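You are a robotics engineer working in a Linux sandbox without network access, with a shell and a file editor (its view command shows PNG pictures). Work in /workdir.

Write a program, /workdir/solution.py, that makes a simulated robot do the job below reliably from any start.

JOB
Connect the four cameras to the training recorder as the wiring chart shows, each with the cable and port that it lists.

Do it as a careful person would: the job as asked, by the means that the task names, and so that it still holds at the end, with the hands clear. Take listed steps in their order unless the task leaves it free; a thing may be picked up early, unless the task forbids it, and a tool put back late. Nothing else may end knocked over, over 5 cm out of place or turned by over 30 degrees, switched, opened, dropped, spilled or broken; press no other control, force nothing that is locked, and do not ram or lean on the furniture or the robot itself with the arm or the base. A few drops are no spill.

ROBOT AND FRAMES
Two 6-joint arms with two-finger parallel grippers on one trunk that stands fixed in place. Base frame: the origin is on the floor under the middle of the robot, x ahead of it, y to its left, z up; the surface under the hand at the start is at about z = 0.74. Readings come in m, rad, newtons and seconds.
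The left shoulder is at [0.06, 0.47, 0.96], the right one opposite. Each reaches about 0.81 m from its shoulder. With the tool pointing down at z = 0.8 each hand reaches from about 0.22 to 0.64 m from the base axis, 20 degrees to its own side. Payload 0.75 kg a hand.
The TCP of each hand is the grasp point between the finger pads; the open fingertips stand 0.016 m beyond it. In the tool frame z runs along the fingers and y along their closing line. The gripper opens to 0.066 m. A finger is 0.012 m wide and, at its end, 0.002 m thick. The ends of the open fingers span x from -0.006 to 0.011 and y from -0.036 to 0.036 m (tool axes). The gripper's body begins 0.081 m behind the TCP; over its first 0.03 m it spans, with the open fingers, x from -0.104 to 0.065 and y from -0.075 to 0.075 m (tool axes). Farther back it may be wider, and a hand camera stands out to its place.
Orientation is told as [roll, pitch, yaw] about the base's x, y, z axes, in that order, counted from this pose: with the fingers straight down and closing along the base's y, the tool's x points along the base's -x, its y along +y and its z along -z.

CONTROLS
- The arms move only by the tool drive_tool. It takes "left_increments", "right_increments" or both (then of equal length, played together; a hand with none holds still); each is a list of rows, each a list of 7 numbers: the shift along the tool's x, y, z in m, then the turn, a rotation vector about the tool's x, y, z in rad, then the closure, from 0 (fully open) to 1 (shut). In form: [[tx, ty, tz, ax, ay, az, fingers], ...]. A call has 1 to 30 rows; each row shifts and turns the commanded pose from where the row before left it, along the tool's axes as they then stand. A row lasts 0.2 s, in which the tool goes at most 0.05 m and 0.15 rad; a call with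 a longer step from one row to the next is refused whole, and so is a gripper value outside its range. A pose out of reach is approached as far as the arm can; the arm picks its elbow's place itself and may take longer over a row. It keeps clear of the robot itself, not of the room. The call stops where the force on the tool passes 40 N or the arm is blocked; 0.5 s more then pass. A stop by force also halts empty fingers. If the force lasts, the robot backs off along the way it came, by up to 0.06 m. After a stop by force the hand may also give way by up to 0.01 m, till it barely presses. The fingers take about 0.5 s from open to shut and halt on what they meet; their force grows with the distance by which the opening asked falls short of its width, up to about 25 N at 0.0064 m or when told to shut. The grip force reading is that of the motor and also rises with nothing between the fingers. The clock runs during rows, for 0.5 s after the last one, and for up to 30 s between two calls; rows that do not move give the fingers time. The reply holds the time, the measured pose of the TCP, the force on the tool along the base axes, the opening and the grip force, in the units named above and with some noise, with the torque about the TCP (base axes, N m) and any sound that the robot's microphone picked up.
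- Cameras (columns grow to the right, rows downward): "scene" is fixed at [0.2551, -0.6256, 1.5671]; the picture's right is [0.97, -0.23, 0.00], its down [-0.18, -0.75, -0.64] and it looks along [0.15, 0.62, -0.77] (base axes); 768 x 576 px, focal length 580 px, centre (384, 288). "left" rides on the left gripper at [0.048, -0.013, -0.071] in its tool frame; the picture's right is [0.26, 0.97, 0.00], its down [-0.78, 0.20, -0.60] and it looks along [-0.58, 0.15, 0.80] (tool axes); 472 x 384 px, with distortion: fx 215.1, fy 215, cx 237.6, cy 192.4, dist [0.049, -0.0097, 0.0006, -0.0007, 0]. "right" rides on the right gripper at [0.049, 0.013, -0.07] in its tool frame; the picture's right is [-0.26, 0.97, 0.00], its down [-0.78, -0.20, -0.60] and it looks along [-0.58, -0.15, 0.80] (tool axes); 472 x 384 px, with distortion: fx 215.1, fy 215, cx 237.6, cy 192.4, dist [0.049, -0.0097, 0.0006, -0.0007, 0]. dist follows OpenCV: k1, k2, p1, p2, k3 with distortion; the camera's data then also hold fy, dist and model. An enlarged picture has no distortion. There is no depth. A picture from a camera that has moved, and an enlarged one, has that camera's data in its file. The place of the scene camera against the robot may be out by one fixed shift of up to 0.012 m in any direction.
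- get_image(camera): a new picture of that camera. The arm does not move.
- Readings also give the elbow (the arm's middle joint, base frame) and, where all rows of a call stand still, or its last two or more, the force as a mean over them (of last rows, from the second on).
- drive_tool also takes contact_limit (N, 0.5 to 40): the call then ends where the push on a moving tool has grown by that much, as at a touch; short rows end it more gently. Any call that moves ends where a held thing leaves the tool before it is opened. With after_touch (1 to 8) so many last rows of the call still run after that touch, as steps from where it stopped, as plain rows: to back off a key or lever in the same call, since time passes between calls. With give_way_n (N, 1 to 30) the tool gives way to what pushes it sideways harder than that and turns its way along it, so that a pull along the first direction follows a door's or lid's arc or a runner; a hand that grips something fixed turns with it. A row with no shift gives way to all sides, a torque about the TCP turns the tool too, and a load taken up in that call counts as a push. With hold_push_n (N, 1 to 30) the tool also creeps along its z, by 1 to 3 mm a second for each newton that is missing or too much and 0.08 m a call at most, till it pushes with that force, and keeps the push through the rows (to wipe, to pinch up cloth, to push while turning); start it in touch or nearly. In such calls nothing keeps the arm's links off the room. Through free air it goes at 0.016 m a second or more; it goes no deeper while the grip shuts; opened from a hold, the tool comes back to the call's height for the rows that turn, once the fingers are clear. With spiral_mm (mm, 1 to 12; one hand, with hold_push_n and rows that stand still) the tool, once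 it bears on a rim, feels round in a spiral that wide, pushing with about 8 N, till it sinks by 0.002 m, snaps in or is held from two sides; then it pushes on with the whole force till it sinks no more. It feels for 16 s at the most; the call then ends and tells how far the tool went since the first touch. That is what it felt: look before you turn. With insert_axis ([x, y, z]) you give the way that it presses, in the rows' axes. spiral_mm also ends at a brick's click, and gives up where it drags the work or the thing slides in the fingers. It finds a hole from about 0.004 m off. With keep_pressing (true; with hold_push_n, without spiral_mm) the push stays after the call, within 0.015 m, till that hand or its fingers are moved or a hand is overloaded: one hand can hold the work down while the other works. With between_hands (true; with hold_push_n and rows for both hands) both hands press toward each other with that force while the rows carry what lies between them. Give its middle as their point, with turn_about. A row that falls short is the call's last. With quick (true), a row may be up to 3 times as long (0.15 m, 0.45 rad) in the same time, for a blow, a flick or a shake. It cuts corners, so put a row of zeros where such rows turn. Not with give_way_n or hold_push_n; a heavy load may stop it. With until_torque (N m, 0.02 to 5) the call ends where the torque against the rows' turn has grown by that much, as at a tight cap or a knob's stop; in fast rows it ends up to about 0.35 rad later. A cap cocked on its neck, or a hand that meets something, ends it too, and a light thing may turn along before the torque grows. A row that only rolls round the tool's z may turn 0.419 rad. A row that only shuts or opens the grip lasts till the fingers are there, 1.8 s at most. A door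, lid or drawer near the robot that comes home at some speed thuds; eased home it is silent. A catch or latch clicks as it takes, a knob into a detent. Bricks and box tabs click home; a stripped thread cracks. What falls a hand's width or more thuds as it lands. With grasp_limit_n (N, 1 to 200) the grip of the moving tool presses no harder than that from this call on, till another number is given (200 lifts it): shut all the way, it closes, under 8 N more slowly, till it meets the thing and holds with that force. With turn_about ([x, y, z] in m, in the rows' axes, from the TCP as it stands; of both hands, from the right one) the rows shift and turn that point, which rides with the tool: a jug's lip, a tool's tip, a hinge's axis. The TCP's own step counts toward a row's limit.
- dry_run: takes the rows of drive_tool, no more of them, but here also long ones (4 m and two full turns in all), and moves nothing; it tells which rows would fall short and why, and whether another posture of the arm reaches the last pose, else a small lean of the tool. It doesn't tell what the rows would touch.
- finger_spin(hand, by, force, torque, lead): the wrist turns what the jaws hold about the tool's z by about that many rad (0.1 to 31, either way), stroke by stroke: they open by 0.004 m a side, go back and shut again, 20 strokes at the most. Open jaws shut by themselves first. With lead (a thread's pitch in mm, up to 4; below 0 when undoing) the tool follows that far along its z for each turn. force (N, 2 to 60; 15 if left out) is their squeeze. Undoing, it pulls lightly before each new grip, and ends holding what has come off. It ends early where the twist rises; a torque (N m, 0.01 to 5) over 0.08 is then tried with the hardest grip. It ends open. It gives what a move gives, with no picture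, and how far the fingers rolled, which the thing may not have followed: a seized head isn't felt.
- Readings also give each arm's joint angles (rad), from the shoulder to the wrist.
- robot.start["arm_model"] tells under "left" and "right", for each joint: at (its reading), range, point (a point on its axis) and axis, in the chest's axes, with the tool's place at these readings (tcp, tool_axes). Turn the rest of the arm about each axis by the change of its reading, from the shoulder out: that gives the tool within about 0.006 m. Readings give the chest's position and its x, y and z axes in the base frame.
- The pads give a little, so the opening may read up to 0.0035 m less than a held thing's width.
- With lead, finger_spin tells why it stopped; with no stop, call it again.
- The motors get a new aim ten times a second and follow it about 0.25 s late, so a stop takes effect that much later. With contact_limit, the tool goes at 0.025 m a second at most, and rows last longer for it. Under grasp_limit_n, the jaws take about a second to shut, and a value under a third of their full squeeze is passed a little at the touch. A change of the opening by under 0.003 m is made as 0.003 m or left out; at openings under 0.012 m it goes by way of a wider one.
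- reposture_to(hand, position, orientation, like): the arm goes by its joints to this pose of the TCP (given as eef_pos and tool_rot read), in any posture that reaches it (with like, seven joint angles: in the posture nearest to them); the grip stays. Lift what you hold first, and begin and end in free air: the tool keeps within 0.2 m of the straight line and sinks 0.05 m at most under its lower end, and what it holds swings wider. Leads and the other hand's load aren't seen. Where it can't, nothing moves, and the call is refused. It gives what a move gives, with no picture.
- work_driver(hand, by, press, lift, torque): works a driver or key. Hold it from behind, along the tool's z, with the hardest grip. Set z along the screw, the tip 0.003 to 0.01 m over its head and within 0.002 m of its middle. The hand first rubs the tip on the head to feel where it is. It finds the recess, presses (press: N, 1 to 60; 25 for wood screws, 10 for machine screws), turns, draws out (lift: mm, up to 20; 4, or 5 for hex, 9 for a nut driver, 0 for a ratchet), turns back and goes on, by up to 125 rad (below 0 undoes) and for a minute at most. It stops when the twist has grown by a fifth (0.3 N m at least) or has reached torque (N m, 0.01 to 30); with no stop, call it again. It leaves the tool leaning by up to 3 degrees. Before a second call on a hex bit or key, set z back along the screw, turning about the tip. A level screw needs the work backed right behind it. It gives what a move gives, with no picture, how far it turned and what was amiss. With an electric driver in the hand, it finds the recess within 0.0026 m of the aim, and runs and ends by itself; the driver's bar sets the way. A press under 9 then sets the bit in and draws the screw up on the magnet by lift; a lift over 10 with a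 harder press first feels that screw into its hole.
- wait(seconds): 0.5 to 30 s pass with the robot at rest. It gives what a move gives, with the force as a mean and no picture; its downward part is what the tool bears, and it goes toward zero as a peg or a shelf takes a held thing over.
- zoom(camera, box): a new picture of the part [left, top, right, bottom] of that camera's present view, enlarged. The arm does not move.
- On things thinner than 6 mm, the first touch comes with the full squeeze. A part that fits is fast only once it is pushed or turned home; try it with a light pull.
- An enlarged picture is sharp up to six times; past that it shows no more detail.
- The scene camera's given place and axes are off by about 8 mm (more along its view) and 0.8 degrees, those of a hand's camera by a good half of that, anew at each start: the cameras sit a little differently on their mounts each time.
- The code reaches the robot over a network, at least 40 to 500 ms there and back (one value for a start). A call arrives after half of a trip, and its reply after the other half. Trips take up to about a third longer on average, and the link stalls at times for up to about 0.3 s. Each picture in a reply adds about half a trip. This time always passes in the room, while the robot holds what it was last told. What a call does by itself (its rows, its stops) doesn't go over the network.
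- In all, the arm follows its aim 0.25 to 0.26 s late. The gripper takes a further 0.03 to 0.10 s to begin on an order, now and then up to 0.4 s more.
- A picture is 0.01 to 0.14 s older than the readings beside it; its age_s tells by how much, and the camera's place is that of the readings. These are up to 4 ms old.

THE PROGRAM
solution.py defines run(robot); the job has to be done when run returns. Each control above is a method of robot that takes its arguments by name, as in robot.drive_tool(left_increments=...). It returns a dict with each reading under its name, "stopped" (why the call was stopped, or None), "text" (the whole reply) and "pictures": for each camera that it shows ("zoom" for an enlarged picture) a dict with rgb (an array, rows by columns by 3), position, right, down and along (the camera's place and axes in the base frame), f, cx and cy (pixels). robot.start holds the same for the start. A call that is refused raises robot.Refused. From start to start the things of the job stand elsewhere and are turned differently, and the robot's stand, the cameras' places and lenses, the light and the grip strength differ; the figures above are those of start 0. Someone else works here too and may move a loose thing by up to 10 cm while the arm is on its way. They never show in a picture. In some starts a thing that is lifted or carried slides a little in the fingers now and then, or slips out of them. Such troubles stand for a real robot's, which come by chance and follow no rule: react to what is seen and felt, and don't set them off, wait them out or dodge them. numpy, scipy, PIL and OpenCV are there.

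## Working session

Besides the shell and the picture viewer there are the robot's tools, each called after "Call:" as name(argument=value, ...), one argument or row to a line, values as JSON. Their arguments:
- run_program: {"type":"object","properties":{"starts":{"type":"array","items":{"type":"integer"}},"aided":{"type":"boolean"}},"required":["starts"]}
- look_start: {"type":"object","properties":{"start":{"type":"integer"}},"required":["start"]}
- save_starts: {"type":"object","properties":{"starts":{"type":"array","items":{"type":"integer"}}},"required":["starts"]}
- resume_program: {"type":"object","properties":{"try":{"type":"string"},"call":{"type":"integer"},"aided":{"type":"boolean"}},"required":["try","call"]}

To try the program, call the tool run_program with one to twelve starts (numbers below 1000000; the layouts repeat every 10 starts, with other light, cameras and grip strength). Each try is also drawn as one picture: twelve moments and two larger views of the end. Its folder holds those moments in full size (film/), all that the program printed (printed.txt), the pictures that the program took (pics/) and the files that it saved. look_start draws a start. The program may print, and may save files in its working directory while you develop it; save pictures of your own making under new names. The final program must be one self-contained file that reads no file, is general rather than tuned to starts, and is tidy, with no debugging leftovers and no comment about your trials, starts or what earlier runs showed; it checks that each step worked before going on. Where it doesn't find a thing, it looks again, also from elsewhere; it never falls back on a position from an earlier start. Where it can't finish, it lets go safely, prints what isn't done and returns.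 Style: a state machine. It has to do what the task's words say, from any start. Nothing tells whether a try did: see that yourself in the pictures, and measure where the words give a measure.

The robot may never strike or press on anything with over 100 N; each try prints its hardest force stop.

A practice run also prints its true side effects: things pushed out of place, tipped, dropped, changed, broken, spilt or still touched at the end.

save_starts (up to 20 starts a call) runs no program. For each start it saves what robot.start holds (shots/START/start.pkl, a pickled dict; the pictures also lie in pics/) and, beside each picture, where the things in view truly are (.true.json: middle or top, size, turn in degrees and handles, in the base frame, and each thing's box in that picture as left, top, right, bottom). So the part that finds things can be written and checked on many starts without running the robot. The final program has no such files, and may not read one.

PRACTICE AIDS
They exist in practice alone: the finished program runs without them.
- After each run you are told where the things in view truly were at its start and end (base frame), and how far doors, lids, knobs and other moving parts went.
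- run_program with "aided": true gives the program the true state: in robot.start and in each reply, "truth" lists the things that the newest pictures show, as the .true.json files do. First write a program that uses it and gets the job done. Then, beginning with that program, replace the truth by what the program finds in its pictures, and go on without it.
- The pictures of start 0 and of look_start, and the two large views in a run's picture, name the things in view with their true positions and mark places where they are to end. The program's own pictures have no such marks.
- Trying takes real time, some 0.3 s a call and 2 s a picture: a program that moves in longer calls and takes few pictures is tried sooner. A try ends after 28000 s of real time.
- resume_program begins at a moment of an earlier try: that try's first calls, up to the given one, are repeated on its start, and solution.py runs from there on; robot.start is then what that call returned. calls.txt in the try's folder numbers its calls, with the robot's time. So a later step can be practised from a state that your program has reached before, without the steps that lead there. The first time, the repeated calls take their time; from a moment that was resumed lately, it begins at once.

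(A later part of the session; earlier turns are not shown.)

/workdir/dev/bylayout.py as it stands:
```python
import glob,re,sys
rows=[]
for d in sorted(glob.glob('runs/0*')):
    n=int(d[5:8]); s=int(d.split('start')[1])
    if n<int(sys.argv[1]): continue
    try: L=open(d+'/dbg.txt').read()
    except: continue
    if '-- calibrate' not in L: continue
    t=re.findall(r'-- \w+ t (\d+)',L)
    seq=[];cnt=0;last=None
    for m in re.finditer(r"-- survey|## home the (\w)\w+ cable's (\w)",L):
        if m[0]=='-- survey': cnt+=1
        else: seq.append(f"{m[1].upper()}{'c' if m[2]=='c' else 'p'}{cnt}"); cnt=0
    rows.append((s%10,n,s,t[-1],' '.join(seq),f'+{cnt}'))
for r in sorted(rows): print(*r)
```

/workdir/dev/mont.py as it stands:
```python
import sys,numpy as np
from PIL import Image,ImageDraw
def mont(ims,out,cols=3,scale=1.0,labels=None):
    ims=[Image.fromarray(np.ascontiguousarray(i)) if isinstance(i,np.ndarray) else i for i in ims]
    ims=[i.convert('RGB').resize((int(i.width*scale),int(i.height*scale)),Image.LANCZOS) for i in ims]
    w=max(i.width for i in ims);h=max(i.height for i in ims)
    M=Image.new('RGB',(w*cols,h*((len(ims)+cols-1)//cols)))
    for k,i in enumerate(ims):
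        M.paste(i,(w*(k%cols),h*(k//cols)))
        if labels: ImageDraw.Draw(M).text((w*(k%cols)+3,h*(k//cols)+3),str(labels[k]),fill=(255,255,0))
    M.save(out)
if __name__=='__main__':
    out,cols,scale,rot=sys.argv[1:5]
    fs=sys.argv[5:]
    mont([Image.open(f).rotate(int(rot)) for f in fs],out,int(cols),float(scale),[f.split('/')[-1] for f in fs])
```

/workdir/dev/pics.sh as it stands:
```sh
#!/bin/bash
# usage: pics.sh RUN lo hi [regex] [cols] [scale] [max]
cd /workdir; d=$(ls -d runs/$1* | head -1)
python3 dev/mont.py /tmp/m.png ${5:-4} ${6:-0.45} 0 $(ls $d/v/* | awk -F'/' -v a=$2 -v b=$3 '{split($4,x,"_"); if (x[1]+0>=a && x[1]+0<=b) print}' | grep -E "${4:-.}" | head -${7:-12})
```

Call:
run_program(
  starts=[305,313,323,333,343,329,339,321,331,314,315,312],
)

```text
start 305: the program ran to its end; ended at 955 s after 555 calls; force stops 9, the hardest at 50 N; side effects: none; picture: runs/067_start305/film.png
truly, at the start (base frame, m): red network cable middle [0.364, 0.34, 0.743]; red plug middle [0.297, 0.169, 0.745], turned 166.0 degrees; red plug middle [0.344, 0.157, 0.745], turned 166.0 degrees; green network cable middle [0.455, -0.222, 0.743]; green plug middle [0.439, -0.039, 0.745], turned -3.0 degrees; green plug middle [0.487, -0.041, 0.745], turned -3.0 degrees; orange network cable middle [0.447, 0.273, 0.743]; orange plug middle [0.401, 0.094, 0.745], turned 173.0 degrees; orange plug middle [0.448, 0.088, 0.745], turned 173.0 degrees; purple network cable middle [0.325, -0.27, 0.743]; purple plug middle [0.35, -0.088, 0.745], turned -16.0 degrees; purple plug middle [0.397, -0.101, 0.745], turned -16.0 degrees
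truly, at the end (base frame, m): red network cable middle [0.388, 0.171, 0.749]; red plug middle [0.211, 0.146, 0.746], turned 157.0 degrees; red plug middle [0.507, -0.008, 0.772], turned -90.0 degrees; green network cable middle [0.329, 0.153, 0.753]; green plug middle [0.507, 0.244, 0.772], turned -88.0 degrees; green plug middle [0.507, 0.064, 0.772], turned -90.0 degrees; orange network cable middle [0.329, -0.129, 0.753]; orange plug middle [0.507, -0.225, 0.772], turned -90.0 degrees; orange plug middle [0.507, -0.044, 0.772], turned -90.0 degrees; purple network cable middle [0.353, -0.167, 0.754]; purple plug middle [0.507, 0.028, 0.772], turned -90.0 degrees; purple plug middle [0.507, -0.36, 0.772], turned -91.0 degrees
Not done: the red cable's camera is not connected.

start 313: the program ran to its end; ended at 2182 s after 1300 calls; force stops 5, the hardest at 40 N; side effects: none; picture: runs/067_start313/film.png
truly, at the start (base frame, m): red network cable middle [0.259, 0.229, 0.744]; red plug middle [0.221, 0.047, 0.745], turned 176.0 degrees; red plug middle [0.269, 0.046, 0.745], turned 177.0 degrees; green network cable middle [0.324, -0.207, 0.744]; green plug middle [0.359, -0.03, 0.745], turned -15.0 degrees; green plug middle [0.395, -0.035, 0.745], turned -19.0 degrees; orange network cable middle [0.335, 0.279, 0.744]; orange plug middle [0.394, 0.105, 0.745], turned -156.0 degrees; orange plug middle [0.437, 0.125, 0.745], turned -153.0 degrees; purple network cable middle [0.236, -0.256, 0.744]; purple plug middle [0.196, -0.071, 0.745], turned 8.0 degrees; purple plug middle [0.241, -0.078, 0.745], turned 7.0 degrees
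truly, at the end (base frame, m): red network cable middle [0.305, 0.186, 0.751]; red plug middle [0.457, -0.008, 0.772], turned -90.0 degrees; red plug middle [0.457, 0.38, 0.772], turned -89.0 degrees; green network cable middle [0.281, 0.17, 0.753]; green plug middle [0.457, 0.245, 0.772], turned -90.0 degrees; green plug middle [0.457, 0.065, 0.772], turned -92.0 degrees; orange network cable middle [0.291, -0.155, 0.75]; orange plug middle [0.457, -0.225, 0.772], turned -89.0 degrees; orange plug middle [0.457, -0.044, 0.772], turned -89.0 degrees; purple network cable middle [0.379, -0.165, 0.761]; purple plug middle [0.457, 0.028, 0.772], turned -90.0 degrees; purple plug middle [0.456, -0.359, 0.772], turned -92.0 degrees

start 323: the program ran to its end; ended at 1470 s after 922 calls; force stops 6, the hardest at 40 N; side effects: none; picture: runs/067_start323/film.png
truly, at the start (base frame, m): red network cable middle [0.259, 0.229, 0.744]; red plug middle [0.221, 0.048, 0.745], turned 176.0 degrees; red plug middle [0.269, 0.046, 0.745], turned 177.0 degrees; green network cable middle [0.324, -0.207, 0.744]; green plug middle [0.359, -0.03, 0.745], turned -15.0 degrees; green plug middle [0.395, -0.035, 0.745], turned -19.0 degrees; orange network cable middle [0.335, 0.279, 0.744]; orange plug middle [0.394, 0.105, 0.745], turned -156.0 degrees; orange plug middle [0.437, 0.125, 0.745], turned -153.0 degrees; purple network cable middle [0.236, -0.256, 0.744]; purple plug middle [0.196, -0.071, 0.745], turned 8.0 degrees; purple plug middle [0.241, -0.078, 0.745], turned 7.0 degrees
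truly, at the end (base frame, m): red network cable middle [0.345, 0.17, 0.763]; red plug middle [0.457, -0.007, 0.773], turned -92.0 degrees; red plug middle [0.456, 0.38, 0.772], turned -88.0 degrees; green network cable middle [0.319, 0.153, 0.758]; green plug middle [0.456, 0.245, 0.773], turned -88.0 degrees; green plug middle [0.456, 0.065, 0.773], turned -92.0 degrees; orange network cable middle [0.348, -0.04, 0.753]; orange plug middle [0.457, -0.224, 0.772], turned -92.0 degrees; orange plug middle [0.457, -0.043, 0.772], turned 89.0 degrees; purple network cable middle [0.304, -0.167, 0.752]; purple plug middle [0.457, 0.028, 0.772], turned -89.0 degrees; purple plug middle [0.457, -0.359, 0.772], turned -91.0 degrees

start 333: the program ran to its end; ended at 3019 s after 2038 calls; force stops 2, the hardest at 40 N; side effects: cw purple cable is still touched; picture: runs/067_start333/film.png
truly, at the start (base frame, m): red network cable middle [0.259, 0.229, 0.744]; red plug middle [0.221, 0.047, 0.745], turned 176.0 degrees; red plug middle [0.269, 0.046, 0.745], turned 177.0 degrees; green network cable middle [0.324, -0.207, 0.744]; green plug middle [0.359, -0.03, 0.745], turned -15.0 degrees; green plug middle [0.395, -0.035, 0.745], turned -19.0 degrees; orange network cable middle [0.335, 0.279, 0.744]; orange plug middle [0.394, 0.105, 0.745], turned -156.0 degrees; orange plug middle [0.437, 0.125, 0.745], turned -153.0 degrees; purple network cable middle [0.236, -0.256, 0.744]; purple plug middle [0.196, -0.071, 0.745], turned 8.0 degrees; purple plug middle [0.241, -0.078, 0.745], turned 7.0 degrees
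truly, at the end (base frame, m): red network cable middle [0.304, 0.187, 0.752]; red plug middle [0.457, -0.008, 0.772], turned -91.0 degrees; red plug middle [0.457, 0.38, 0.772], turned -89.0 degrees; green network cable middle [0.279, 0.163, 0.754]; green plug middle [0.457, 0.245, 0.772], turned -89.0 degrees; green plug middle [0.457, 0.064, 0.772], turned -90.0 degrees; orange network cable middle [0.282, -0.11, 0.751]; orange plug middle [0.457, -0.225, 0.772], turned -91.0 degrees; orange plug middle [0.457, -0.044, 0.772], turned -90.0 degrees; purple network cable middle [0.23, -0.237, 0.708]
Not done: the purple cable's recorder port is not connected.

start 343: the program ran to its end; ended at 881 s after 603 calls; force stops 0; side effects: none; picture: runs/067_start343/film.png
truly, at the start (base frame, m): red network cable middle [0.259, 0.229, 0.744]; red plug middle [0.221, 0.047, 0.745], turned 176.0 degrees; red plug middle [0.269, 0.046, 0.745], turned 177.0 degrees; green network cable middle [0.324, -0.207, 0.744]; green plug middle [0.359, -0.03, 0.745], turned -15.0 degrees; green plug middle [0.395, -0.035, 0.745], turned -19.0 degrees; orange network cable middle [0.335, 0.279, 0.744]; orange plug middle [0.394, 0.105, 0.745], turned -156.0 degrees; orange plug middle [0.437, 0.125, 0.745], turned -153.0 degrees; purple network cable middle [0.236, -0.256, 0.744]; purple plug middle [0.196, -0.071, 0.745], turned 8.0 degrees; purple plug middle [0.241, -0.078, 0.745], turned 7.0 degrees
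truly, at the end (base frame, m): red network cable middle [0.305, 0.186, 0.751]; red plug middle [0.457, -0.008, 0.772], turned -90.0 degrees; red plug middle [0.457, 0.38, 0.772], turned -89.0 degrees; green network cable middle [0.279, 0.162, 0.753]; green plug middle [0.457, 0.245, 0.772], turned -89.0 degrees; green plug middle [0.457, 0.064, 0.772], turned -90.0 degrees; orange network cable middle [0.279, -0.122, 0.754]; orange plug middle [0.457, -0.225, 0.772], turned -91.0 degrees; orange plug middle [0.457, -0.044, 0.772], turned -90.0 degrees; purple network cable middle [0.305, -0.167, 0.752]; purple plug middle [0.457, 0.028, 0.772], turned -90.0 degrees; purple plug middle [0.457, -0.36, 0.772], turned -91.0 degrees

start 329: the program ran to its end; ended at 1000 s after 675 calls; force stops 0; side effects: none; picture: runs/067_start329/film.png
truly, at the start (base frame, m): red network cable middle [0.222, 0.334, 0.744]; red plug middle [0.184, 0.15, 0.745], turned 177.0 degrees; red plug middle [0.227, 0.155, 0.745], turned 173.0 degrees; green network cable middle [0.388, -0.323, 0.743]; green plug middle [0.375, -0.149, 0.745], turned 12.0 degrees; green plug middle [0.422, -0.139, 0.745], turned 12.0 degrees; orange network cable middle [0.32, 0.281, 0.744]; orange plug middle [0.38, 0.107, 0.745], turned -156.0 degrees; orange plug middle [0.422, 0.128, 0.745], turned -152.0 degrees; purple network cable middle [0.282, -0.201, 0.743]; purple plug middle [0.291, -0.017, 0.745], turned -10.0 degrees; purple plug middle [0.338, -0.026, 0.745], turned -10.0 degrees
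truly, at the end (base frame, m): red network cable middle [0.304, 0.189, 0.753]; red plug middle [0.457, -0.008, 0.772], turned -90.0 degrees; red plug middle [0.457, 0.38, 0.772], turned -90.0 degrees; green network cable middle [0.279, 0.169, 0.754]; green plug middle [0.457, 0.245, 0.772], turned -90.0 degrees; green plug middle [0.456, 0.064, 0.772], turned -90.0 degrees; orange network cable middle [0.279, -0.129, 0.753]; orange plug middle [0.457, -0.225, 0.772], turned -91.0 degrees; orange plug middle [0.457, -0.044, 0.772], turned -90.0 degrees; purple network cable middle [0.304, -0.168, 0.752]; purple plug middle [0.457, 0.028, 0.772], turned -90.0 degrees; purple plug middle [0.457, -0.36, 0.772], turned -91.0 degrees; teal t-shirt middle [0.321, -0.736, 0.786], its own corners (two of the hem, then the upper outer ends) [[0.364, -0.638, 0.742], [0.345, -0.67, 0.741], [0.281, -0.64, 0.771], [0.296, -0.64, 0.744]], the middle of its top edge [0.3, -0.795, 0.819], 12% lying open

start 339: the program ran to its end; ended at 1280 s after 728 calls; force stops 2, the hardest at 40 N; side effects: none; picture: runs/067_start339/film.png
truly, at the start (base frame, m): red network cable middle [0.222, 0.334, 0.744]; red plug middle [0.227, 0.155, 0.745], turned 173.0 degrees; green network cable middle [0.388, -0.323, 0.743]; green plug middle [0.375, -0.149, 0.745], turned 12.0 degrees; green plug middle [0.422, -0.139, 0.745], turned 12.0 degrees; orange network cable middle [0.32, 0.281, 0.744]; orange plug middle [0.38, 0.107, 0.745], turned -156.0 degrees; orange plug middle [0.422, 0.128, 0.745], turned -152.0 degrees; purple network cable middle [0.282, -0.201, 0.743]; purple plug middle [0.291, -0.017, 0.745], turned -10.0 degrees; purple plug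 middle [0.338, -0.026, 0.745], turned -10.0 degrees
truly, at the end (base frame, m): red network cable middle [0.304, 0.189, 0.753]; red plug middle [0.457, -0.008, 0.771], turned -90.0 degrees; red plug middle [0.457, 0.38, 0.772], turned -90.0 degrees; green network cable middle [0.285, 0.167, 0.75]; green plug middle [0.457, 0.245, 0.772], turned -90.0 degrees; green plug middle [0.457, 0.064, 0.772], turned -91.0 degrees; orange network cable middle [0.279, -0.126, 0.754]; orange plug middle [0.457, -0.225, 0.772], turned -91.0 degrees; orange plug middle [0.457, -0.044, 0.772], turned -90.0 degrees; purple network cable middle [0.304, -0.167, 0.751]; purple plug middle [0.457, 0.028, 0.772], turned -90.0 degrees; purple plug middle [0.457, -0.36, 0.772], turned -90.0 degrees

start 321: the program ran to its end; ended at 1500 s after 812 calls; force stops 2, the hardest at 40 N; side effects: none; picture: runs/067_start321/film.png
truly, at the start (base frame, m): red network cable middle [0.252, 0.33, 0.743]; red plug middle [0.213, 0.15, 0.745], turned 175.0 degrees; red plug middle [0.26, 0.146, 0.745], turned 175.0 degrees; green network cable middle [0.324, -0.177, 0.744]; green plug middle [0.292, 0.003, 0.745], turned 5.0 degrees; green plug middle [0.34, 0.008, 0.745], turned 2.0 degrees; orange network cable middle [0.307, 0.268, 0.743]; orange plug middle [0.305, 0.084, 0.745], turned -146.0 degrees; orange plug middle [0.345, 0.11, 0.745], turned -146.0 degrees; purple network cable middle [0.266, -0.307, 0.744]; purple plug middle [0.208, -0.122, 0.745], turned 12.0 degrees; purple plug middle [0.242, -0.141, 0.745], turned 23.0 degrees
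truly, at the end (base frame, m): red network cable middle [0.303, 0.186, 0.753]; red plug middle [0.456, -0.007, 0.772], turned -92.0 degrees; red plug middle [0.456, 0.379, 0.772], turned -88.0 degrees; green network cable middle [0.279, 0.147, 0.751]; green plug middle [0.457, 0.245, 0.772], turned -89.0 degrees; green plug middle [0.457, 0.064, 0.772], turned -90.0 degrees; orange network cable middle [0.301, -0.082, 0.755]; orange plug middle [0.457, -0.225, 0.772], turned -91.0 degrees; orange plug middle [0.457, -0.044, 0.772], turned -89.0 degrees; purple network cable middle [0.303, -0.167, 0.754]; purple plug middle [0.457, 0.028, 0.772], turned -89.0 degrees; purple plug middle [0.457, -0.36, 0.772], turned -91.0 degrees; teal t-shirt middle [0.321, -0.736, 0.786], its own corners (two of the hem, then the upper outer ends) [[0.364, -0.638, 0.742], [0.345, -0.67, 0.741], [0.281, -0.64, 0.771], [0.296, -0.64, 0.744]], the middle of its top edge [0.3, -0.795, 0.819], 12% lying open
Not done: the orange cable may still lean on the stand.

start 331: the program ran to its end; ended at 1234 s after 790 calls; force stops 0; side effects: none; picture: runs/067_start331/film.png
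truly, at the start (base frame, m): red network cable middle [0.252, 0.33, 0.743]; red plug middle [0.213, 0.151, 0.745], turned 175.0 degrees; red plug middle [0.26, 0.146, 0.745], turned 175.0 degrees; green network cable middle [0.324, -0.177, 0.744]; green plug middle [0.292, 0.003, 0.745], turned 5.0 degrees; green plug middle [0.34, 0.008, 0.745], turned 2.0 degrees; orange network cable middle [0.307, 0.268, 0.743]; orange plug middle [0.305, 0.084, 0.745], turned -146.0 degrees; orange plug middle [0.345, 0.11, 0.745], turned -146.0 degrees; purple network cable middle [0.266, -0.307, 0.744]; purple plug middle [0.208, -0.122, 0.745], turned 12.0 degrees; purple plug middle [0.242, -0.141, 0.745], turned 23.0 degrees
truly, at the end (base frame, m): red network cable middle [0.303, 0.187, 0.754]; red plug middle [0.457, -0.007, 0.772], turned -91.0 degrees; red plug middle [0.457, 0.38, 0.772], turned -89.0 degrees; green network cable middle [0.329, 0.141, 0.751]; green plug middle [0.457, 0.246, 0.772], turned -91.0 degrees; green plug middle [0.457, 0.064, 0.772], turned -89.0 degrees; orange network cable middle [0.352, -0.065, 0.757]; orange plug middle [0.457, -0.044, 0.772], turned -89.0 degrees; orange plug middle [0.457, -0.224, 0.772], turned -92.0 degrees; purple network cable middle [0.303, -0.166, 0.755]; purple plug middle [0.457, 0.028, 0.772], turned -90.0 degrees; purple plug middle [0.457, -0.36, 0.772], turned -90.0 degrees; teal t-shirt middle [0.321, -0.736, 0.786], its own corners (two of the hem, then the upper outer ends) [[0.364, -0.638, 0.742], [0.346, -0.67, 0.741], [0.281, -0.639, 0.771], [0.296, -0.64, 0.744]], the middle of its top edge [0.3, -0.795, 0.819], 12% lying open

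start 314: the program ran to its end; ended at 1150 s after 744 calls; force stops 3, the hardest at 57 N; side effects: none; picture: runs/067_start314/film.png
truly, at the start (base frame, m): red network cable middle [0.333, 0.235, 0.743]; red plug middle [0.247, 0.072, 0.745], turned 160.0 degrees; red plug middle [0.292, 0.055, 0.745], turned 160.0 degrees; green network cable middle [0.375, -0.237, 0.744]; green plug middle [0.406, -0.057, 0.745], turned -16.0 degrees; green plug middle [0.454, -0.069, 0.745], turned -18.0 degrees; orange network cable middle [0.483, 0.288, 0.805]; orange plug middle [0.391, 0.163, 0.746], turned 162.0 degrees; orange plug middle [0.436, 0.148, 0.746], turned 161.0 degrees; purple network cable middle [0.281, -0.269, 0.744]; purple plug middle [0.239, -0.085, 0.745], turned 7.0 degrees; purple plug middle [0.283, -0.091, 0.745], turned 5.0 degrees
truly, at the end (base frame, m): red network cable middle [0.303, 0.236, 0.754]; red plug middle [0.457, 0.042, 0.772], turned -90.0 degrees; red plug middle [0.457, 0.43, 0.772], turned -89.0 degrees; green network cable middle [0.305, 0.146, 0.752]; green plug middle [0.457, 0.295, 0.772], turned -88.0 degrees; green plug middle [0.457, 0.114, 0.772], turned -90.0 degrees; orange network cable middle [0.348, 0.022, 0.756]; orange plug middle [0.457, -0.174, 0.772], turned -92.0 degrees; orange plug middle [0.457, 0.007, 0.772], turned -91.0 degrees; purple network cable middle [0.303, -0.117, 0.753]; purple plug middle [0.457, 0.078, 0.772], turned -90.0 degrees; purple plug middle [0.457, -0.31, 0.772], turned -90.0 degrees; teal t-shirt middle [0.321, -0.686, 0.786], its own corners (two of the hem, then the upper outer ends) [[0.364, -0.588, 0.742], [0.346, -0.62, 0.741], [0.281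, -0.589, 0.771], [0.296, -0.59, 0.744]], the middle of its top edge [0.3, -0.745, 0.819], 12% lying open

start 315: the program ran to its end; ended at 847 s after 573 calls; force stops 1, the hardest at 40 N; side effects: none; picture: runs/067_start315/film.png
truly, at the start (base frame, m): red network cable middle [0.364, 0.34, 0.743]; red plug middle [0.297, 0.169, 0.745], turned 166.0 degrees; red plug middle [0.344, 0.157, 0.745], turned 166.0 degrees; green network cable middle [0.455, -0.222, 0.743]; green plug middle [0.439, -0.039, 0.745], turned -3.0 degrees; green plug middle [0.487, -0.041, 0.745], turned -3.0 degrees; orange network cable middle [0.447, 0.273, 0.743]; orange plug middle [0.401, 0.094, 0.745], turned 173.0 degrees; orange plug middle [0.448, 0.088, 0.745], turned 173.0 degrees; purple network cable middle [0.325, -0.27, 0.743]; purple plug middle [0.35, -0.088, 0.745], turned -16.0 degrees; purple plug middle [0.397, -0.101, 0.745], turned -16.0 degrees
truly, at the end (base frame, m): red network cable middle [0.353, 0.187, 0.753]; red plug middle [0.507, -0.008, 0.772], turned -91.0 degrees; red plug middle [0.507, 0.38, 0.772], turned -90.0 degrees; green network cable middle [0.331, 0.13, 0.753]; green plug middle [0.507, 0.244, 0.772], turned -88.0 degrees; green plug middle [0.507, 0.064, 0.772], turned -90.0 degrees; orange network cable middle [0.328, -0.132, 0.753]; orange plug middle [0.507, -0.225, 0.772], turned -91.0 degrees; orange plug middle [0.506, -0.044, 0.772], turned -89.0 degrees; purple network cable middle [0.353, -0.168, 0.752]; purple plug middle [0.507, 0.028, 0.772], turned -89.0 degrees; purple plug middle [0.507, -0.36, 0.772], turned -91.0 degrees

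start 312: the program ran to its end; ended at 806 s after 503 calls; force stops 1, the hardest at 40 N; side effects: none; picture: runs/067_start312/film.png
truly, at the start (base frame, m): red network cable middle [0.287, 0.318, 0.743]; red plug middle [0.202, 0.155, 0.745], turned 160.0 degrees; red plug middle [0.247, 0.139, 0.745], turned 160.0 degrees; green network cable middle [0.392, -0.261, 0.745]; green plug middle [0.335, -0.089, 0.745], turned 15.0 degrees; green plug middle [0.381, -0.077, 0.745], turned 15.0 degrees; orange network cable middle [0.422, 0.315, 0.745]; orange plug middle [0.409, 0.171, 0.753], turned 142.0 degrees; orange plug middle [0.411, 0.126, 0.746], turned 153.0 degrees; purple network cable middle [0.323, -0.303, 0.743]; purple plug middle [0.206, -0.161, 0.745], turned 32.0 degrees; purple plug middle [0.246, -0.135, 0.745], turned 32.0 degrees
truly, at the end (base frame, m): red network cable middle [0.304, 0.186, 0.754]; red plug middle [0.457, -0.008, 0.772], turned -89.0 degrees; red plug middle [0.457, 0.38, 0.772], turned -90.0 degrees; green network cable middle [0.278, 0.143, 0.752]; green plug middle [0.457, 0.245, 0.772], turned -90.0 degrees; green plug middle [0.456, 0.064, 0.772], turned -89.0 degrees; orange network cable middle [0.322, -0.162, 0.753]; orange plug middle [0.457, -0.225, 0.772], turned -92.0 degrees; orange plug middle [0.457, -0.044, 0.772], turned -90.0 degrees; purple network cable middle [0.303, -0.173, 0.753]; purple plug middle [0.457, 0.027, 0.772], turned -88.0 degrees; purple plug middle [0.457, -0.36, 0.772], turned -91.0 degrees
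```

```bash
cd /workdir; python3 dev/bylayout.py 67; grep -H MISHAP -A12 runs/067*/dbg.txt | head -30; grep -E "far |near |sockets|chart|calibrated|no route|## order|^\[[0-9]+\] -- (find|measure|sort)" runs/067_start305/dbg.txt | cut -c1-260 | head -70
```

```text
1 67 321 1494 Pc5 Rc1 Oc2 Gc2 Op1 Gp3 Rp1 Pp1 +1
1 67 331 1230 Pc5 Rc1 Oc2 Gc1 Op9 Gp2 Rp1 Pp2 +1
2 67 312 802 Rc1 Gc2 Pc1 Oc2 Gp1 Op2 Pp1 Rp1 +1
3 67 313 2177 Rc6 Gc1 Pc1 Oc2 Op1 Gp2 Rp1 Pp22 +1
3 67 323 1466 Rc9 Gc2 Pc1 Oc3 Gp3 Op7 Pp2 Rp2 +1
3 67 333 3012 Rc6 Gc1 Pc1 Oc2 Op6 Rp2 Gp2 +45
3 67 343 877 Rc6 Gc1 Pc1 Oc2 Op3 Rp1 Pp1 Gp2 +1
4 67 314 1146 Rc4 Gc3 Pc1 Oc4 Op1 Gp5 Rp1 Pp2 +1
5 67 305 950 Pc1 Oc2 Gc2 Gp5 Op1 Rp1 Pp2 +1
5 67 315 843 Rc1 Pc1 Oc2 Gc2 Gp1 Op1 Pp2 Rp2 +1
9 67 329 996 Rc4 Pc2 Oc2 Gc2 Op1 Gp4 Pp2 Rp2 +1
9 67 339 1275 Rc4 Pc3 Oc2 Gc2 Gp2 Op3 Pp2 Rp2 +1
[4] calibrated left [-3.1  5.5 -2.7] ypr [ 0.   0.  -0.2] [1.068 1.014 0.918]
[8] calibrated right [2.7 1.2 1. ] ypr [ 0.1  0.1 -0.3] [1.057 1.023 0.92 ]
[8] -- read_chart t 15 cpu 3
[10] chart right [-99.485  24.803 143.745] [7.263 6.766 6.34  6.009]
[12] chart right [-99.959  24.644 145.034  -1.619] [0. 0. 0. 0.]
[15] chart left [-99.861  23.865 143.97 ] [2.045 1.637 1.146]
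[15] -- find_devices t 33 cpu 4
[17] far 0.3 []
[18] far 0.3 ["the green cable's camera"]
[20] far 0.04 ["the green cable's camera", "the green cable's recorder port", "the purple cable's recorder port"]
[21] far 0.04 ["the green cable's recorder port", "the purple cable's recorder port", "the red cable's recorder port", "the orange cable's recorder port"]
[24] far -0.3 ["the orange cable's camera"]
[25] far -0.3 ["the orange cable's camera", "the purple cable's camera"]
[27] far -0.1 ["the purple cable's recorder port", "the green cable's recorder port", "the red cable's recorder port", "the orange cable's recorder port"]
[28] far -0.1 ["the orange cable's camera", "the orange cable's recorder port"]
[31] far 0.2 ["the green cable's camera"]
[32] far 0.2 ["the green cable's camera", "the purple cable's recorder port", "the green cable's recorder port"]
[34] far 0.37 []
[35] far 0.37 ["the green cable's camera"]
[38] far -0.2 ["the orange cable's camera", "the red cable's recorder port", "the orange cable's recorder port"]
[39] far -0.2 ["the orange cable's camera", "the purple cable's camera"]
[41] far -0.37 ["the orange cable's camera", "the purple cable's camera"]
[42] far -0.37 ["the purple cable's camera"]
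[45] far 0.01 ["the green cable's recorder port", "the purple cable's recorder port", "the red cable's recorder port"]
[46] far 0.01 ["the purple cable's recorder port", "the red cable's recorder port", "the orange cable's recorder port"]
[46] -- measure_sockets t 84 cpu 10
[49] near right [("the purple cable's camera", '[ 514.9 -363.8  774.8] ypr [-1.1 -0.5  1.3]')]
[51] near right [("the purple cable's camera", '[ 516.7 -361.7  769.8] ypr [-0.1 -0.3  0.7]')]
[53] near right [("the orange cable's camera", '[ 517.9 -227.9  772.9] ypr [-0.   0.1  0.6]')]
[55] near right [("the orange cable's camera", '[ 520.5 -228.   771.5] ypr [ 0.2 -0.4  0.3]')]
[57] near right [("the orange cable's recorder port", '[517.1 -48.2 774. ] ypr [-0.1 -0.5  0.1]'), ("the red cable's recorder port", '[517.4 -12.5 774. ] ypr [ 0.  -0.5  0.3]')]
[59] near right [("the red cable's recorder port", '[519.1 -11.2 772.6] ypr [ 0.1 -0.3  0.1]'), ("the orange cable's recorder port", '[518.9 -47.  773. ] ypr [ 0.1 -0.4  0.1]')]
[61] near right [("the green cable's recorder port", '[517.   60.2 772.1] ypr [ 0.2 -0.2  0.3]'), ("the red cable's recorder port", '[516.9 -11.2 772.2] ypr [-0.  -0.3 -0.2]'), ("the purple cable's recorder port", '[516.9  24.4 772.2] ypr [ 0.1 -0.3  0. ]')]
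[63] near right [("the purple cable's recorder port", '[518.7  23.1 772.5] ypr [ 0.2 -0.3  0. ]'), ("the red cable's recorder port", '[518.8 -12.5 772.6] ypr [ 0.2 -0.2 -0.2]'), ("the green cable's recorder port", '[518.8  58.9 772.2] ypr [ 0.3 -0.1  0.2]')]
[66] near left [("the green cable's camera", '[517.8 242.4 771.7] ypr [-0.3 -0.4  0.5]')]
[68] near left [("the green cable's camera", '[519.7 242.8 773.2] ypr [-0.1 -0.7  0. ]')]
[70] near left [("the green cable's recorder port", '[515.5  61.7 772. ] ypr [ 0.2 -0.9  0.2]'), ("the purple cable's recorder port", '[515.6  26.  772. ] ypr [ 0.1 -0.9 -0.1]')]
[72] near left [("the purple cable's recorder port", '[515.9  27.1 771.5] ypr [ 0.3 -0.4 -0.1]'), ("the green cable's recorder port", '[515.4  62.8 771.8] ypr [ 0.4 -0.5 -0. ]')]
[74] near left [("the purple cable's recorder port", '[512.8  26.2 771.5] ypr [ 0.6 -0.4  0.2]'), ("the red cable's recorder port", '[512.9  -9.5 771.6] ypr [ 0.4 -0.5  0. ]'), ("the orange cable's recorder port", '[513.1 -45.1 771.7] ypr [ 0.3 -0.5 -0.2]')]
[76] near left [("the red cable's recorder port", '[514.5  -8.7 772. ] ypr [ 0.1 -0.4 -0.1]'), ("the purple cable's recorder port", '[514.4  26.9 772.1] ypr [ 0.1 -0.4  0.2]'), ("the orange cable's recorder port", '[514.7 -44.5 771.8] ypr [-0.2 -0.4 -0.2]')]
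[76] sockets [("the purple cable's camera", '[ 518.9 -360.6  772. ] ypr [0.7 0.  0. ]'), ("the purple cable's recorder port", '[514.3  26.9 772. ] ypr [0.3 0.  0. ]'), ("the orange cable's camera", '[ 517.4 -225.4  772. ] ypr [0.6 0.  0. ]'), ("the orange cabl
[76] -- sort_out t 148 cpu 13
[82] ## order ['red', 'purple', 'orange', 'green'] []
```

```bash
cd /workdir; for s in 333 313 323 343; do python3 dev/brief.py 067_start$s | cut -c1-120 | head -42; done
```

```text
== 067_start333
 order ['red','green','purple','orange'] [['orange','red'],['purple','green']]
66 Rc L (25,0,0) r [.271 .036] -96 g l >(393.749.1-67.7)
90 Oc L (25,0,0) r [.399 .096] -64 g l >(336.63.-77.7)
118 Pc R (25,0,9) r [.241 -.069] 96 g l >(398.6-9.267.9)
146 Rc L (21,0,0) d21 [.391 .054] -64 g l e HOME
184 Gc L (25,-30,-9) d25 [.366 -.021] 72 g l e HOME
223 Pc R (25,0,0) d25 [.416 -.097] 8 g l e HOME
263 Oc L (25,0,0) r [.337 .072] -76 g l >(35.-8.-75.)
286 Oc R (25,0,0) d25 [.353 -.079] -72 g l RG >(353.6-76.3-73.2) g l e HOME
340 tug Op L 5 (8,0,0) [.462 .063] -44. w.0036 >(41.-4.-45.)
362 rake Pp L [.21 .025] 92 !short
373 rake Pp L [.213 .025] 92
398 tug Op R 3 (8,0,0) [.477 -.123] -32. w.0042 >(39.-12.-45.)
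421 rake Rp L [.207 .068] -88
432 rake Rp L [.209 .062] -90
441 tug Op R 12 (8,0,0) [.54 -.169] -36. w.0042 >(43.-16.-45.)
461 Op R (40,15,0) d40 [.456 -.196] -60 g l RG >(414.6-171.6-62.2) g l e HOME
520 rake Pp L [.188 .054] 92
531 rake Pp L [.19 .049] 93 !short !short
542 rake Pp L [.179 .057] 94 !short !short !stop !stop
558 Rp L (25,0,0) d25 [.303 .088] -52 g l e HOME
599 Gp R (25,-15,0) r [.266 -.229] -72 g l >(39.-10.-3.)
625 Gp L (25,0,0) d25 [.386 -.095] -28 g l e HOME
680 tug Pp R 5 (8,0,0) [.195 -.31 ] 171.5 w.0036 >(29.-22.12.)
719 tug Pp R 1 (25,0,0) [.195 -.31 ] 175.1 w.0039 >(27.-28.12.)
758 tug Pp R 7 (8,0,0) [.195 -.295] 18. w.0039 >(31.-12.12.)
796 tug Pp R 12 (8,0,0) [.175 -.21 ] -174.6
822 tug Pp R 7 (25,0,0) [.175 -.21 ] 139.2
848 tug Pp R 5 (25,0,12) [.175 -.21 ] 134.
874 tug Pp R 9 (25,0,0) [.175 -.21 ] 163.5
900 tug Pp R 15 (8,0,0) [.175 -.21 ] 165.4 w.0
935 tug Pp R 3 (25,25,12) [.175 -.21 ] 128.1
961 tug Pp R 18 (8,0,0) [.175 -.21 ] -169.8 w.0005
994 tug Pp R 12 (8,0,12) [.225 -.28 ] 135.8
1020 tug Pp R 9 (25,0,12) [.225 -.285] 152.8
1046 tug Pp R 1 (8,0,0) [.26 -.305] -165.9 w.0
1080 tug Pp R 15 (8,0,0) [.22 -.275] 15.4 w.0
1113 tug Pp R 12 (8,0,0) [.175 -.21 ] -176.4
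1139 tug Pp R 18 (8,0,0) [.24 -.29] 15.7 w.0
1172 tug Pp R 1 (-30,25,0) [.235 -.285] -57.6 !short !short !short !short !short !short
1194 tug Pp R 1 (25,0,0) [.195 -.195] 144.6
== 067_start313
 order ['red','green','purple','orange'] [['orange','red'],['purple','green']]
70 Rc L (25,0,0) r [.271 .037] -92 g l >(394.549.8-67.7)
93 Oc L (25,0,0) r [.401 .096] -64 g l >(338.263.1-77.4)
120 Pc R (25,0,9) r [.242 -.068] 96 g l >(40.8-9.567.4)
148 Rc L (21,0,0) d21 [.392 .054] -64 g l e HOME
186 Gc L (25,-30,-9) d25 [.367 -.022] 72 g l e HOME
228 Pc R (25,0,0) d25 [.418 -.106] 16 g l e HOME
270 Oc L (25,0,0) r [.338 .072] -76 g l >(35.-8.-75.)
293 Oc R (21,0,0) d21 [.348 -.079] -76 g l e HOME
331 Op R (25,0,0) d25 [.455 .045] 16 g l e HOME
369 Gp R (25,0,0) r [.292 -.266] -84 g l >(41.4.45.)
394 Gp L (25,0,0) d25 [.426 .035] 4 g l e HOME
434 Rp L (40,-30,-9) d40 [.227 .078] -76 g l e HOME
493 tug Pp R 1 (25,0,-12) [.18 -.415] -156. w.0034 >(27.-36.-12.)
532 tug Pp R 5 (8,0,-12) [.175 -.395] -121.8 w.0006
566 tug Pp R 9 (8,0,0) [.175 -.405] -123. w.0034 >(35.-36.-6.)
604 tug Pp R 1 (25,0,-12) [.185 -.345] -135.4 w.0031 >(27.-28.-12.)
643 tug Pp R 3 (8,0,-12) [.195 -.315] -13.3 w.0
677 tug Pp R 7 (8,0,0) [.195 -.32 ] -11.7 w.0034 >(33.-28.-9.)
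716 tug Pp R 1 (25,0,0) [.195 -.285] -154.3 !route
745 tug Pp R 5 (8,0,-12) [.195 -.29 ] -122. w.0022 >(27.-26.-105.)
785 tug Pp R 3 (8,0,-12) [.195 -.275] -13.9 w.0028 >(33.-14.-9.) !stop !stop
823 tug Pp R 3 (25,0,0) [.195 -.21 ] -165.9 w.0028 >(29.-14.-105.) !stop !stop !stop
859 tug Pp R 3 (8,0,12) [.195 -.15 ] 13.4 w.0003
894 tug Pp R 9 (8,0,0) [.175 -.16 ] 158.8 w.0037 >(33.-10.105.)
932 Pp R (25,0,-17) d25 [.282 -.231] -44
958 tug Pp R 5 (25,0,0) [.175 -.2 ] 157.9
984 Pp R (25,0,-17) d25 [.282 -.231] -44
1011 tug Pp R 9 (8,0,0) [.175 -.2 ] -159.5 w.0034 >(27.-34.-12.)
1050 tug Pp R 5 (8,0,0) [.42 -.15] 1.1 w.0009
1085 tug Pp R 1 (8,0,0) [.41 -.15] 26.1 w.0003
1118 tug Pp R 3 (8,0,0) [.405 -.155] 23.5 w.004 >(41.-16.15.)
1156 tug Pp R 7 (8,0,0) [.175 -.21 ] 171.2 w.004 >(27.-14.12.)
1194 tug Pp R 1 (25,0,12) [.18 -.145] 153. w.0034 >(31..105.)
1216 Pp L (21,-15,-9) d21 [.298 .044] 104 g l e HOME tuck green [277.8 156.9 745.5] ypr [-. . .] (8,0,0) w.0034 INSPECT
== 067_start323
 order ['red','green','purple','orange'] [['orange','red'],['purple','green']]
66 Oc L (25,0,0) r [.402 .096] -64 g l >(301.357.2-94.8)
88 Oc L (25,0,0) r [.3 .057] -96 g l >(301.32.-94.7)
110 Oc L (25,0,0) r [.301 .031] -92 g l >(27.4-8.6-94.4)
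133 Oc L (25,0,0) r [.272 -.007] -92 g l >(338.5-12.1-8.3)
156 Rc L (25,0,0) r [.275 .034] -92 g l >(292.125.-84.9)
184 Pc R (25,0,9) r [.245 -.07 ] 96 g l >(402.9-92.67.4)
212 Rc L (21,0,0) d21 [.29 .029] -84 g l e HOME
253 Gc R (25,0,0) r [.369 -.023] 72 g l >(41.8.6.)
277 Gc L (25,-15,0) d25 [.402 .07 ] 64 g l e HOME
322 Pc R (21,0,0) d21 [.422 -.115] 8 g l RG >(419.6-135.41.3) g l e HOME
377 Oc L (25,0,0) r [.348 .11 ] -88 g l >(31.-14.-9.)
401 rake Pp R [.212 -.07 ] 76
412 rake Pp R [.215 -.065] 77
420 Oc R (21,15,0) d21 [.327 -.057] -88 g l e HOME
460 rake Rp L [.206 .064] -92
471 rake Rp L [.21 .053] -91
480 Gp R (25,0,9) r [.448 -.203] -64 g l >(41.10.75.)
504 Gp L (25,0,0) d25 [.446 .118] 32 g l e !stop HOME
545 tug Op L 12 (8,0,12) [.463 .013] -36. w.0039 >(39.-8.-75.)
567 tug Op L 9 (8,0,0) [.463 -.012] -6. w.0041 >(43.-14.-6.)
587 Op L (17,15,-17) d40 [.441 .112] 80 g l >(29.12.105.)
611 Op R (25,0,-9) r [.319 .129] 112 g l >(33.16.6.)
635 Op L (25,0,9) r [.337 .187] 116 g l >(27.4.9.)
658 tug Op L 1 (8,0,0) [.364 .104] 92. w.002 >(35.2.75.)
680 Op R (25,0,0) d25 [.389 .035] 60 g l e HOME
721 Pp R (21,0,9) r [.284 -.066] 56 g l >(33.2.45.)
746 Pp L (25,-15,0) d25 [.324 .025] 60 g l e HOME
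790 tug Rp L 15 (8,0,-12) [.454 .306] 68. w.0043 >(33.32.9.)
818 Rp L (25,-54,-9) d25 [.432 .298] 76 g l e HOME tuck green [253.2 21.4 745.5] ypr [-144. . .] (8,0,0) tuck green [279
== 067_start343
 order ['red','green','purple','orange'] [['orange','red'],['purple','green']]
66 Rc L (25,0,0) r [.272 .037] -92 g l >(396.451.3-67.2)
89 Oc L (25,0,0) r [.4 .097] -64 g l >(337.663.7-77.4)
117 Pc R (25,0,9) r [.242 -.066] 96 g l >(399.9-87.567.9)
146 Rc L (21,0,0) d21 [.392 .054] -64 g l e HOME
184 Gc L (25,-30,-9) d25 [.366 -.021] 72 g l e HOME
226 Pc R (25,0,0) d25 [.417 -.098] 8 g l e HOME
266 Oc L (25,0,0) r [.338 .073] -76 g l >(35.-8.-75.)
291 Oc R (25,0,0) d25 [.351 -.08 ] -72 g l e HOME
330 rake Rp L [.206 .069] -92
341 rake Rp L [.207 .064] -91
350 Op R (25,30,9) d25 [.454 .054] -28 g l
374 Op R (25,15,17) d25 [.456 .066] -24 g l e HOME
412 Rp L (25,0,0) d25 [.284 .07 ] -72 g l e HOME
449 Pp L (8,0,9) d25 [.252 .014] 76 g l RG >(34.9104.577.2) g l e HOME
506 Gp R (25,-15,-9) r [.249 -.211] -84
510 Gp L (40,-15,0) d40 [.249 -.205] -84
514 Gp R (25,-15,-9) r [.251 -.211] -84 g l >(37.-12.-45.)
539 Gp L (25,0,0) d25 [.366 -.118] -48 g l e HOME INSPECT
```

```bash
cd /workdir; python3 dev/story.py 067_start333 50 690 4 600; cp /tmp/m.png /tmp/m1.png; dev/pics.sh 067_start333 355 560 "rake|lying" 5 0.5 25
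```

```text
(no output)
```

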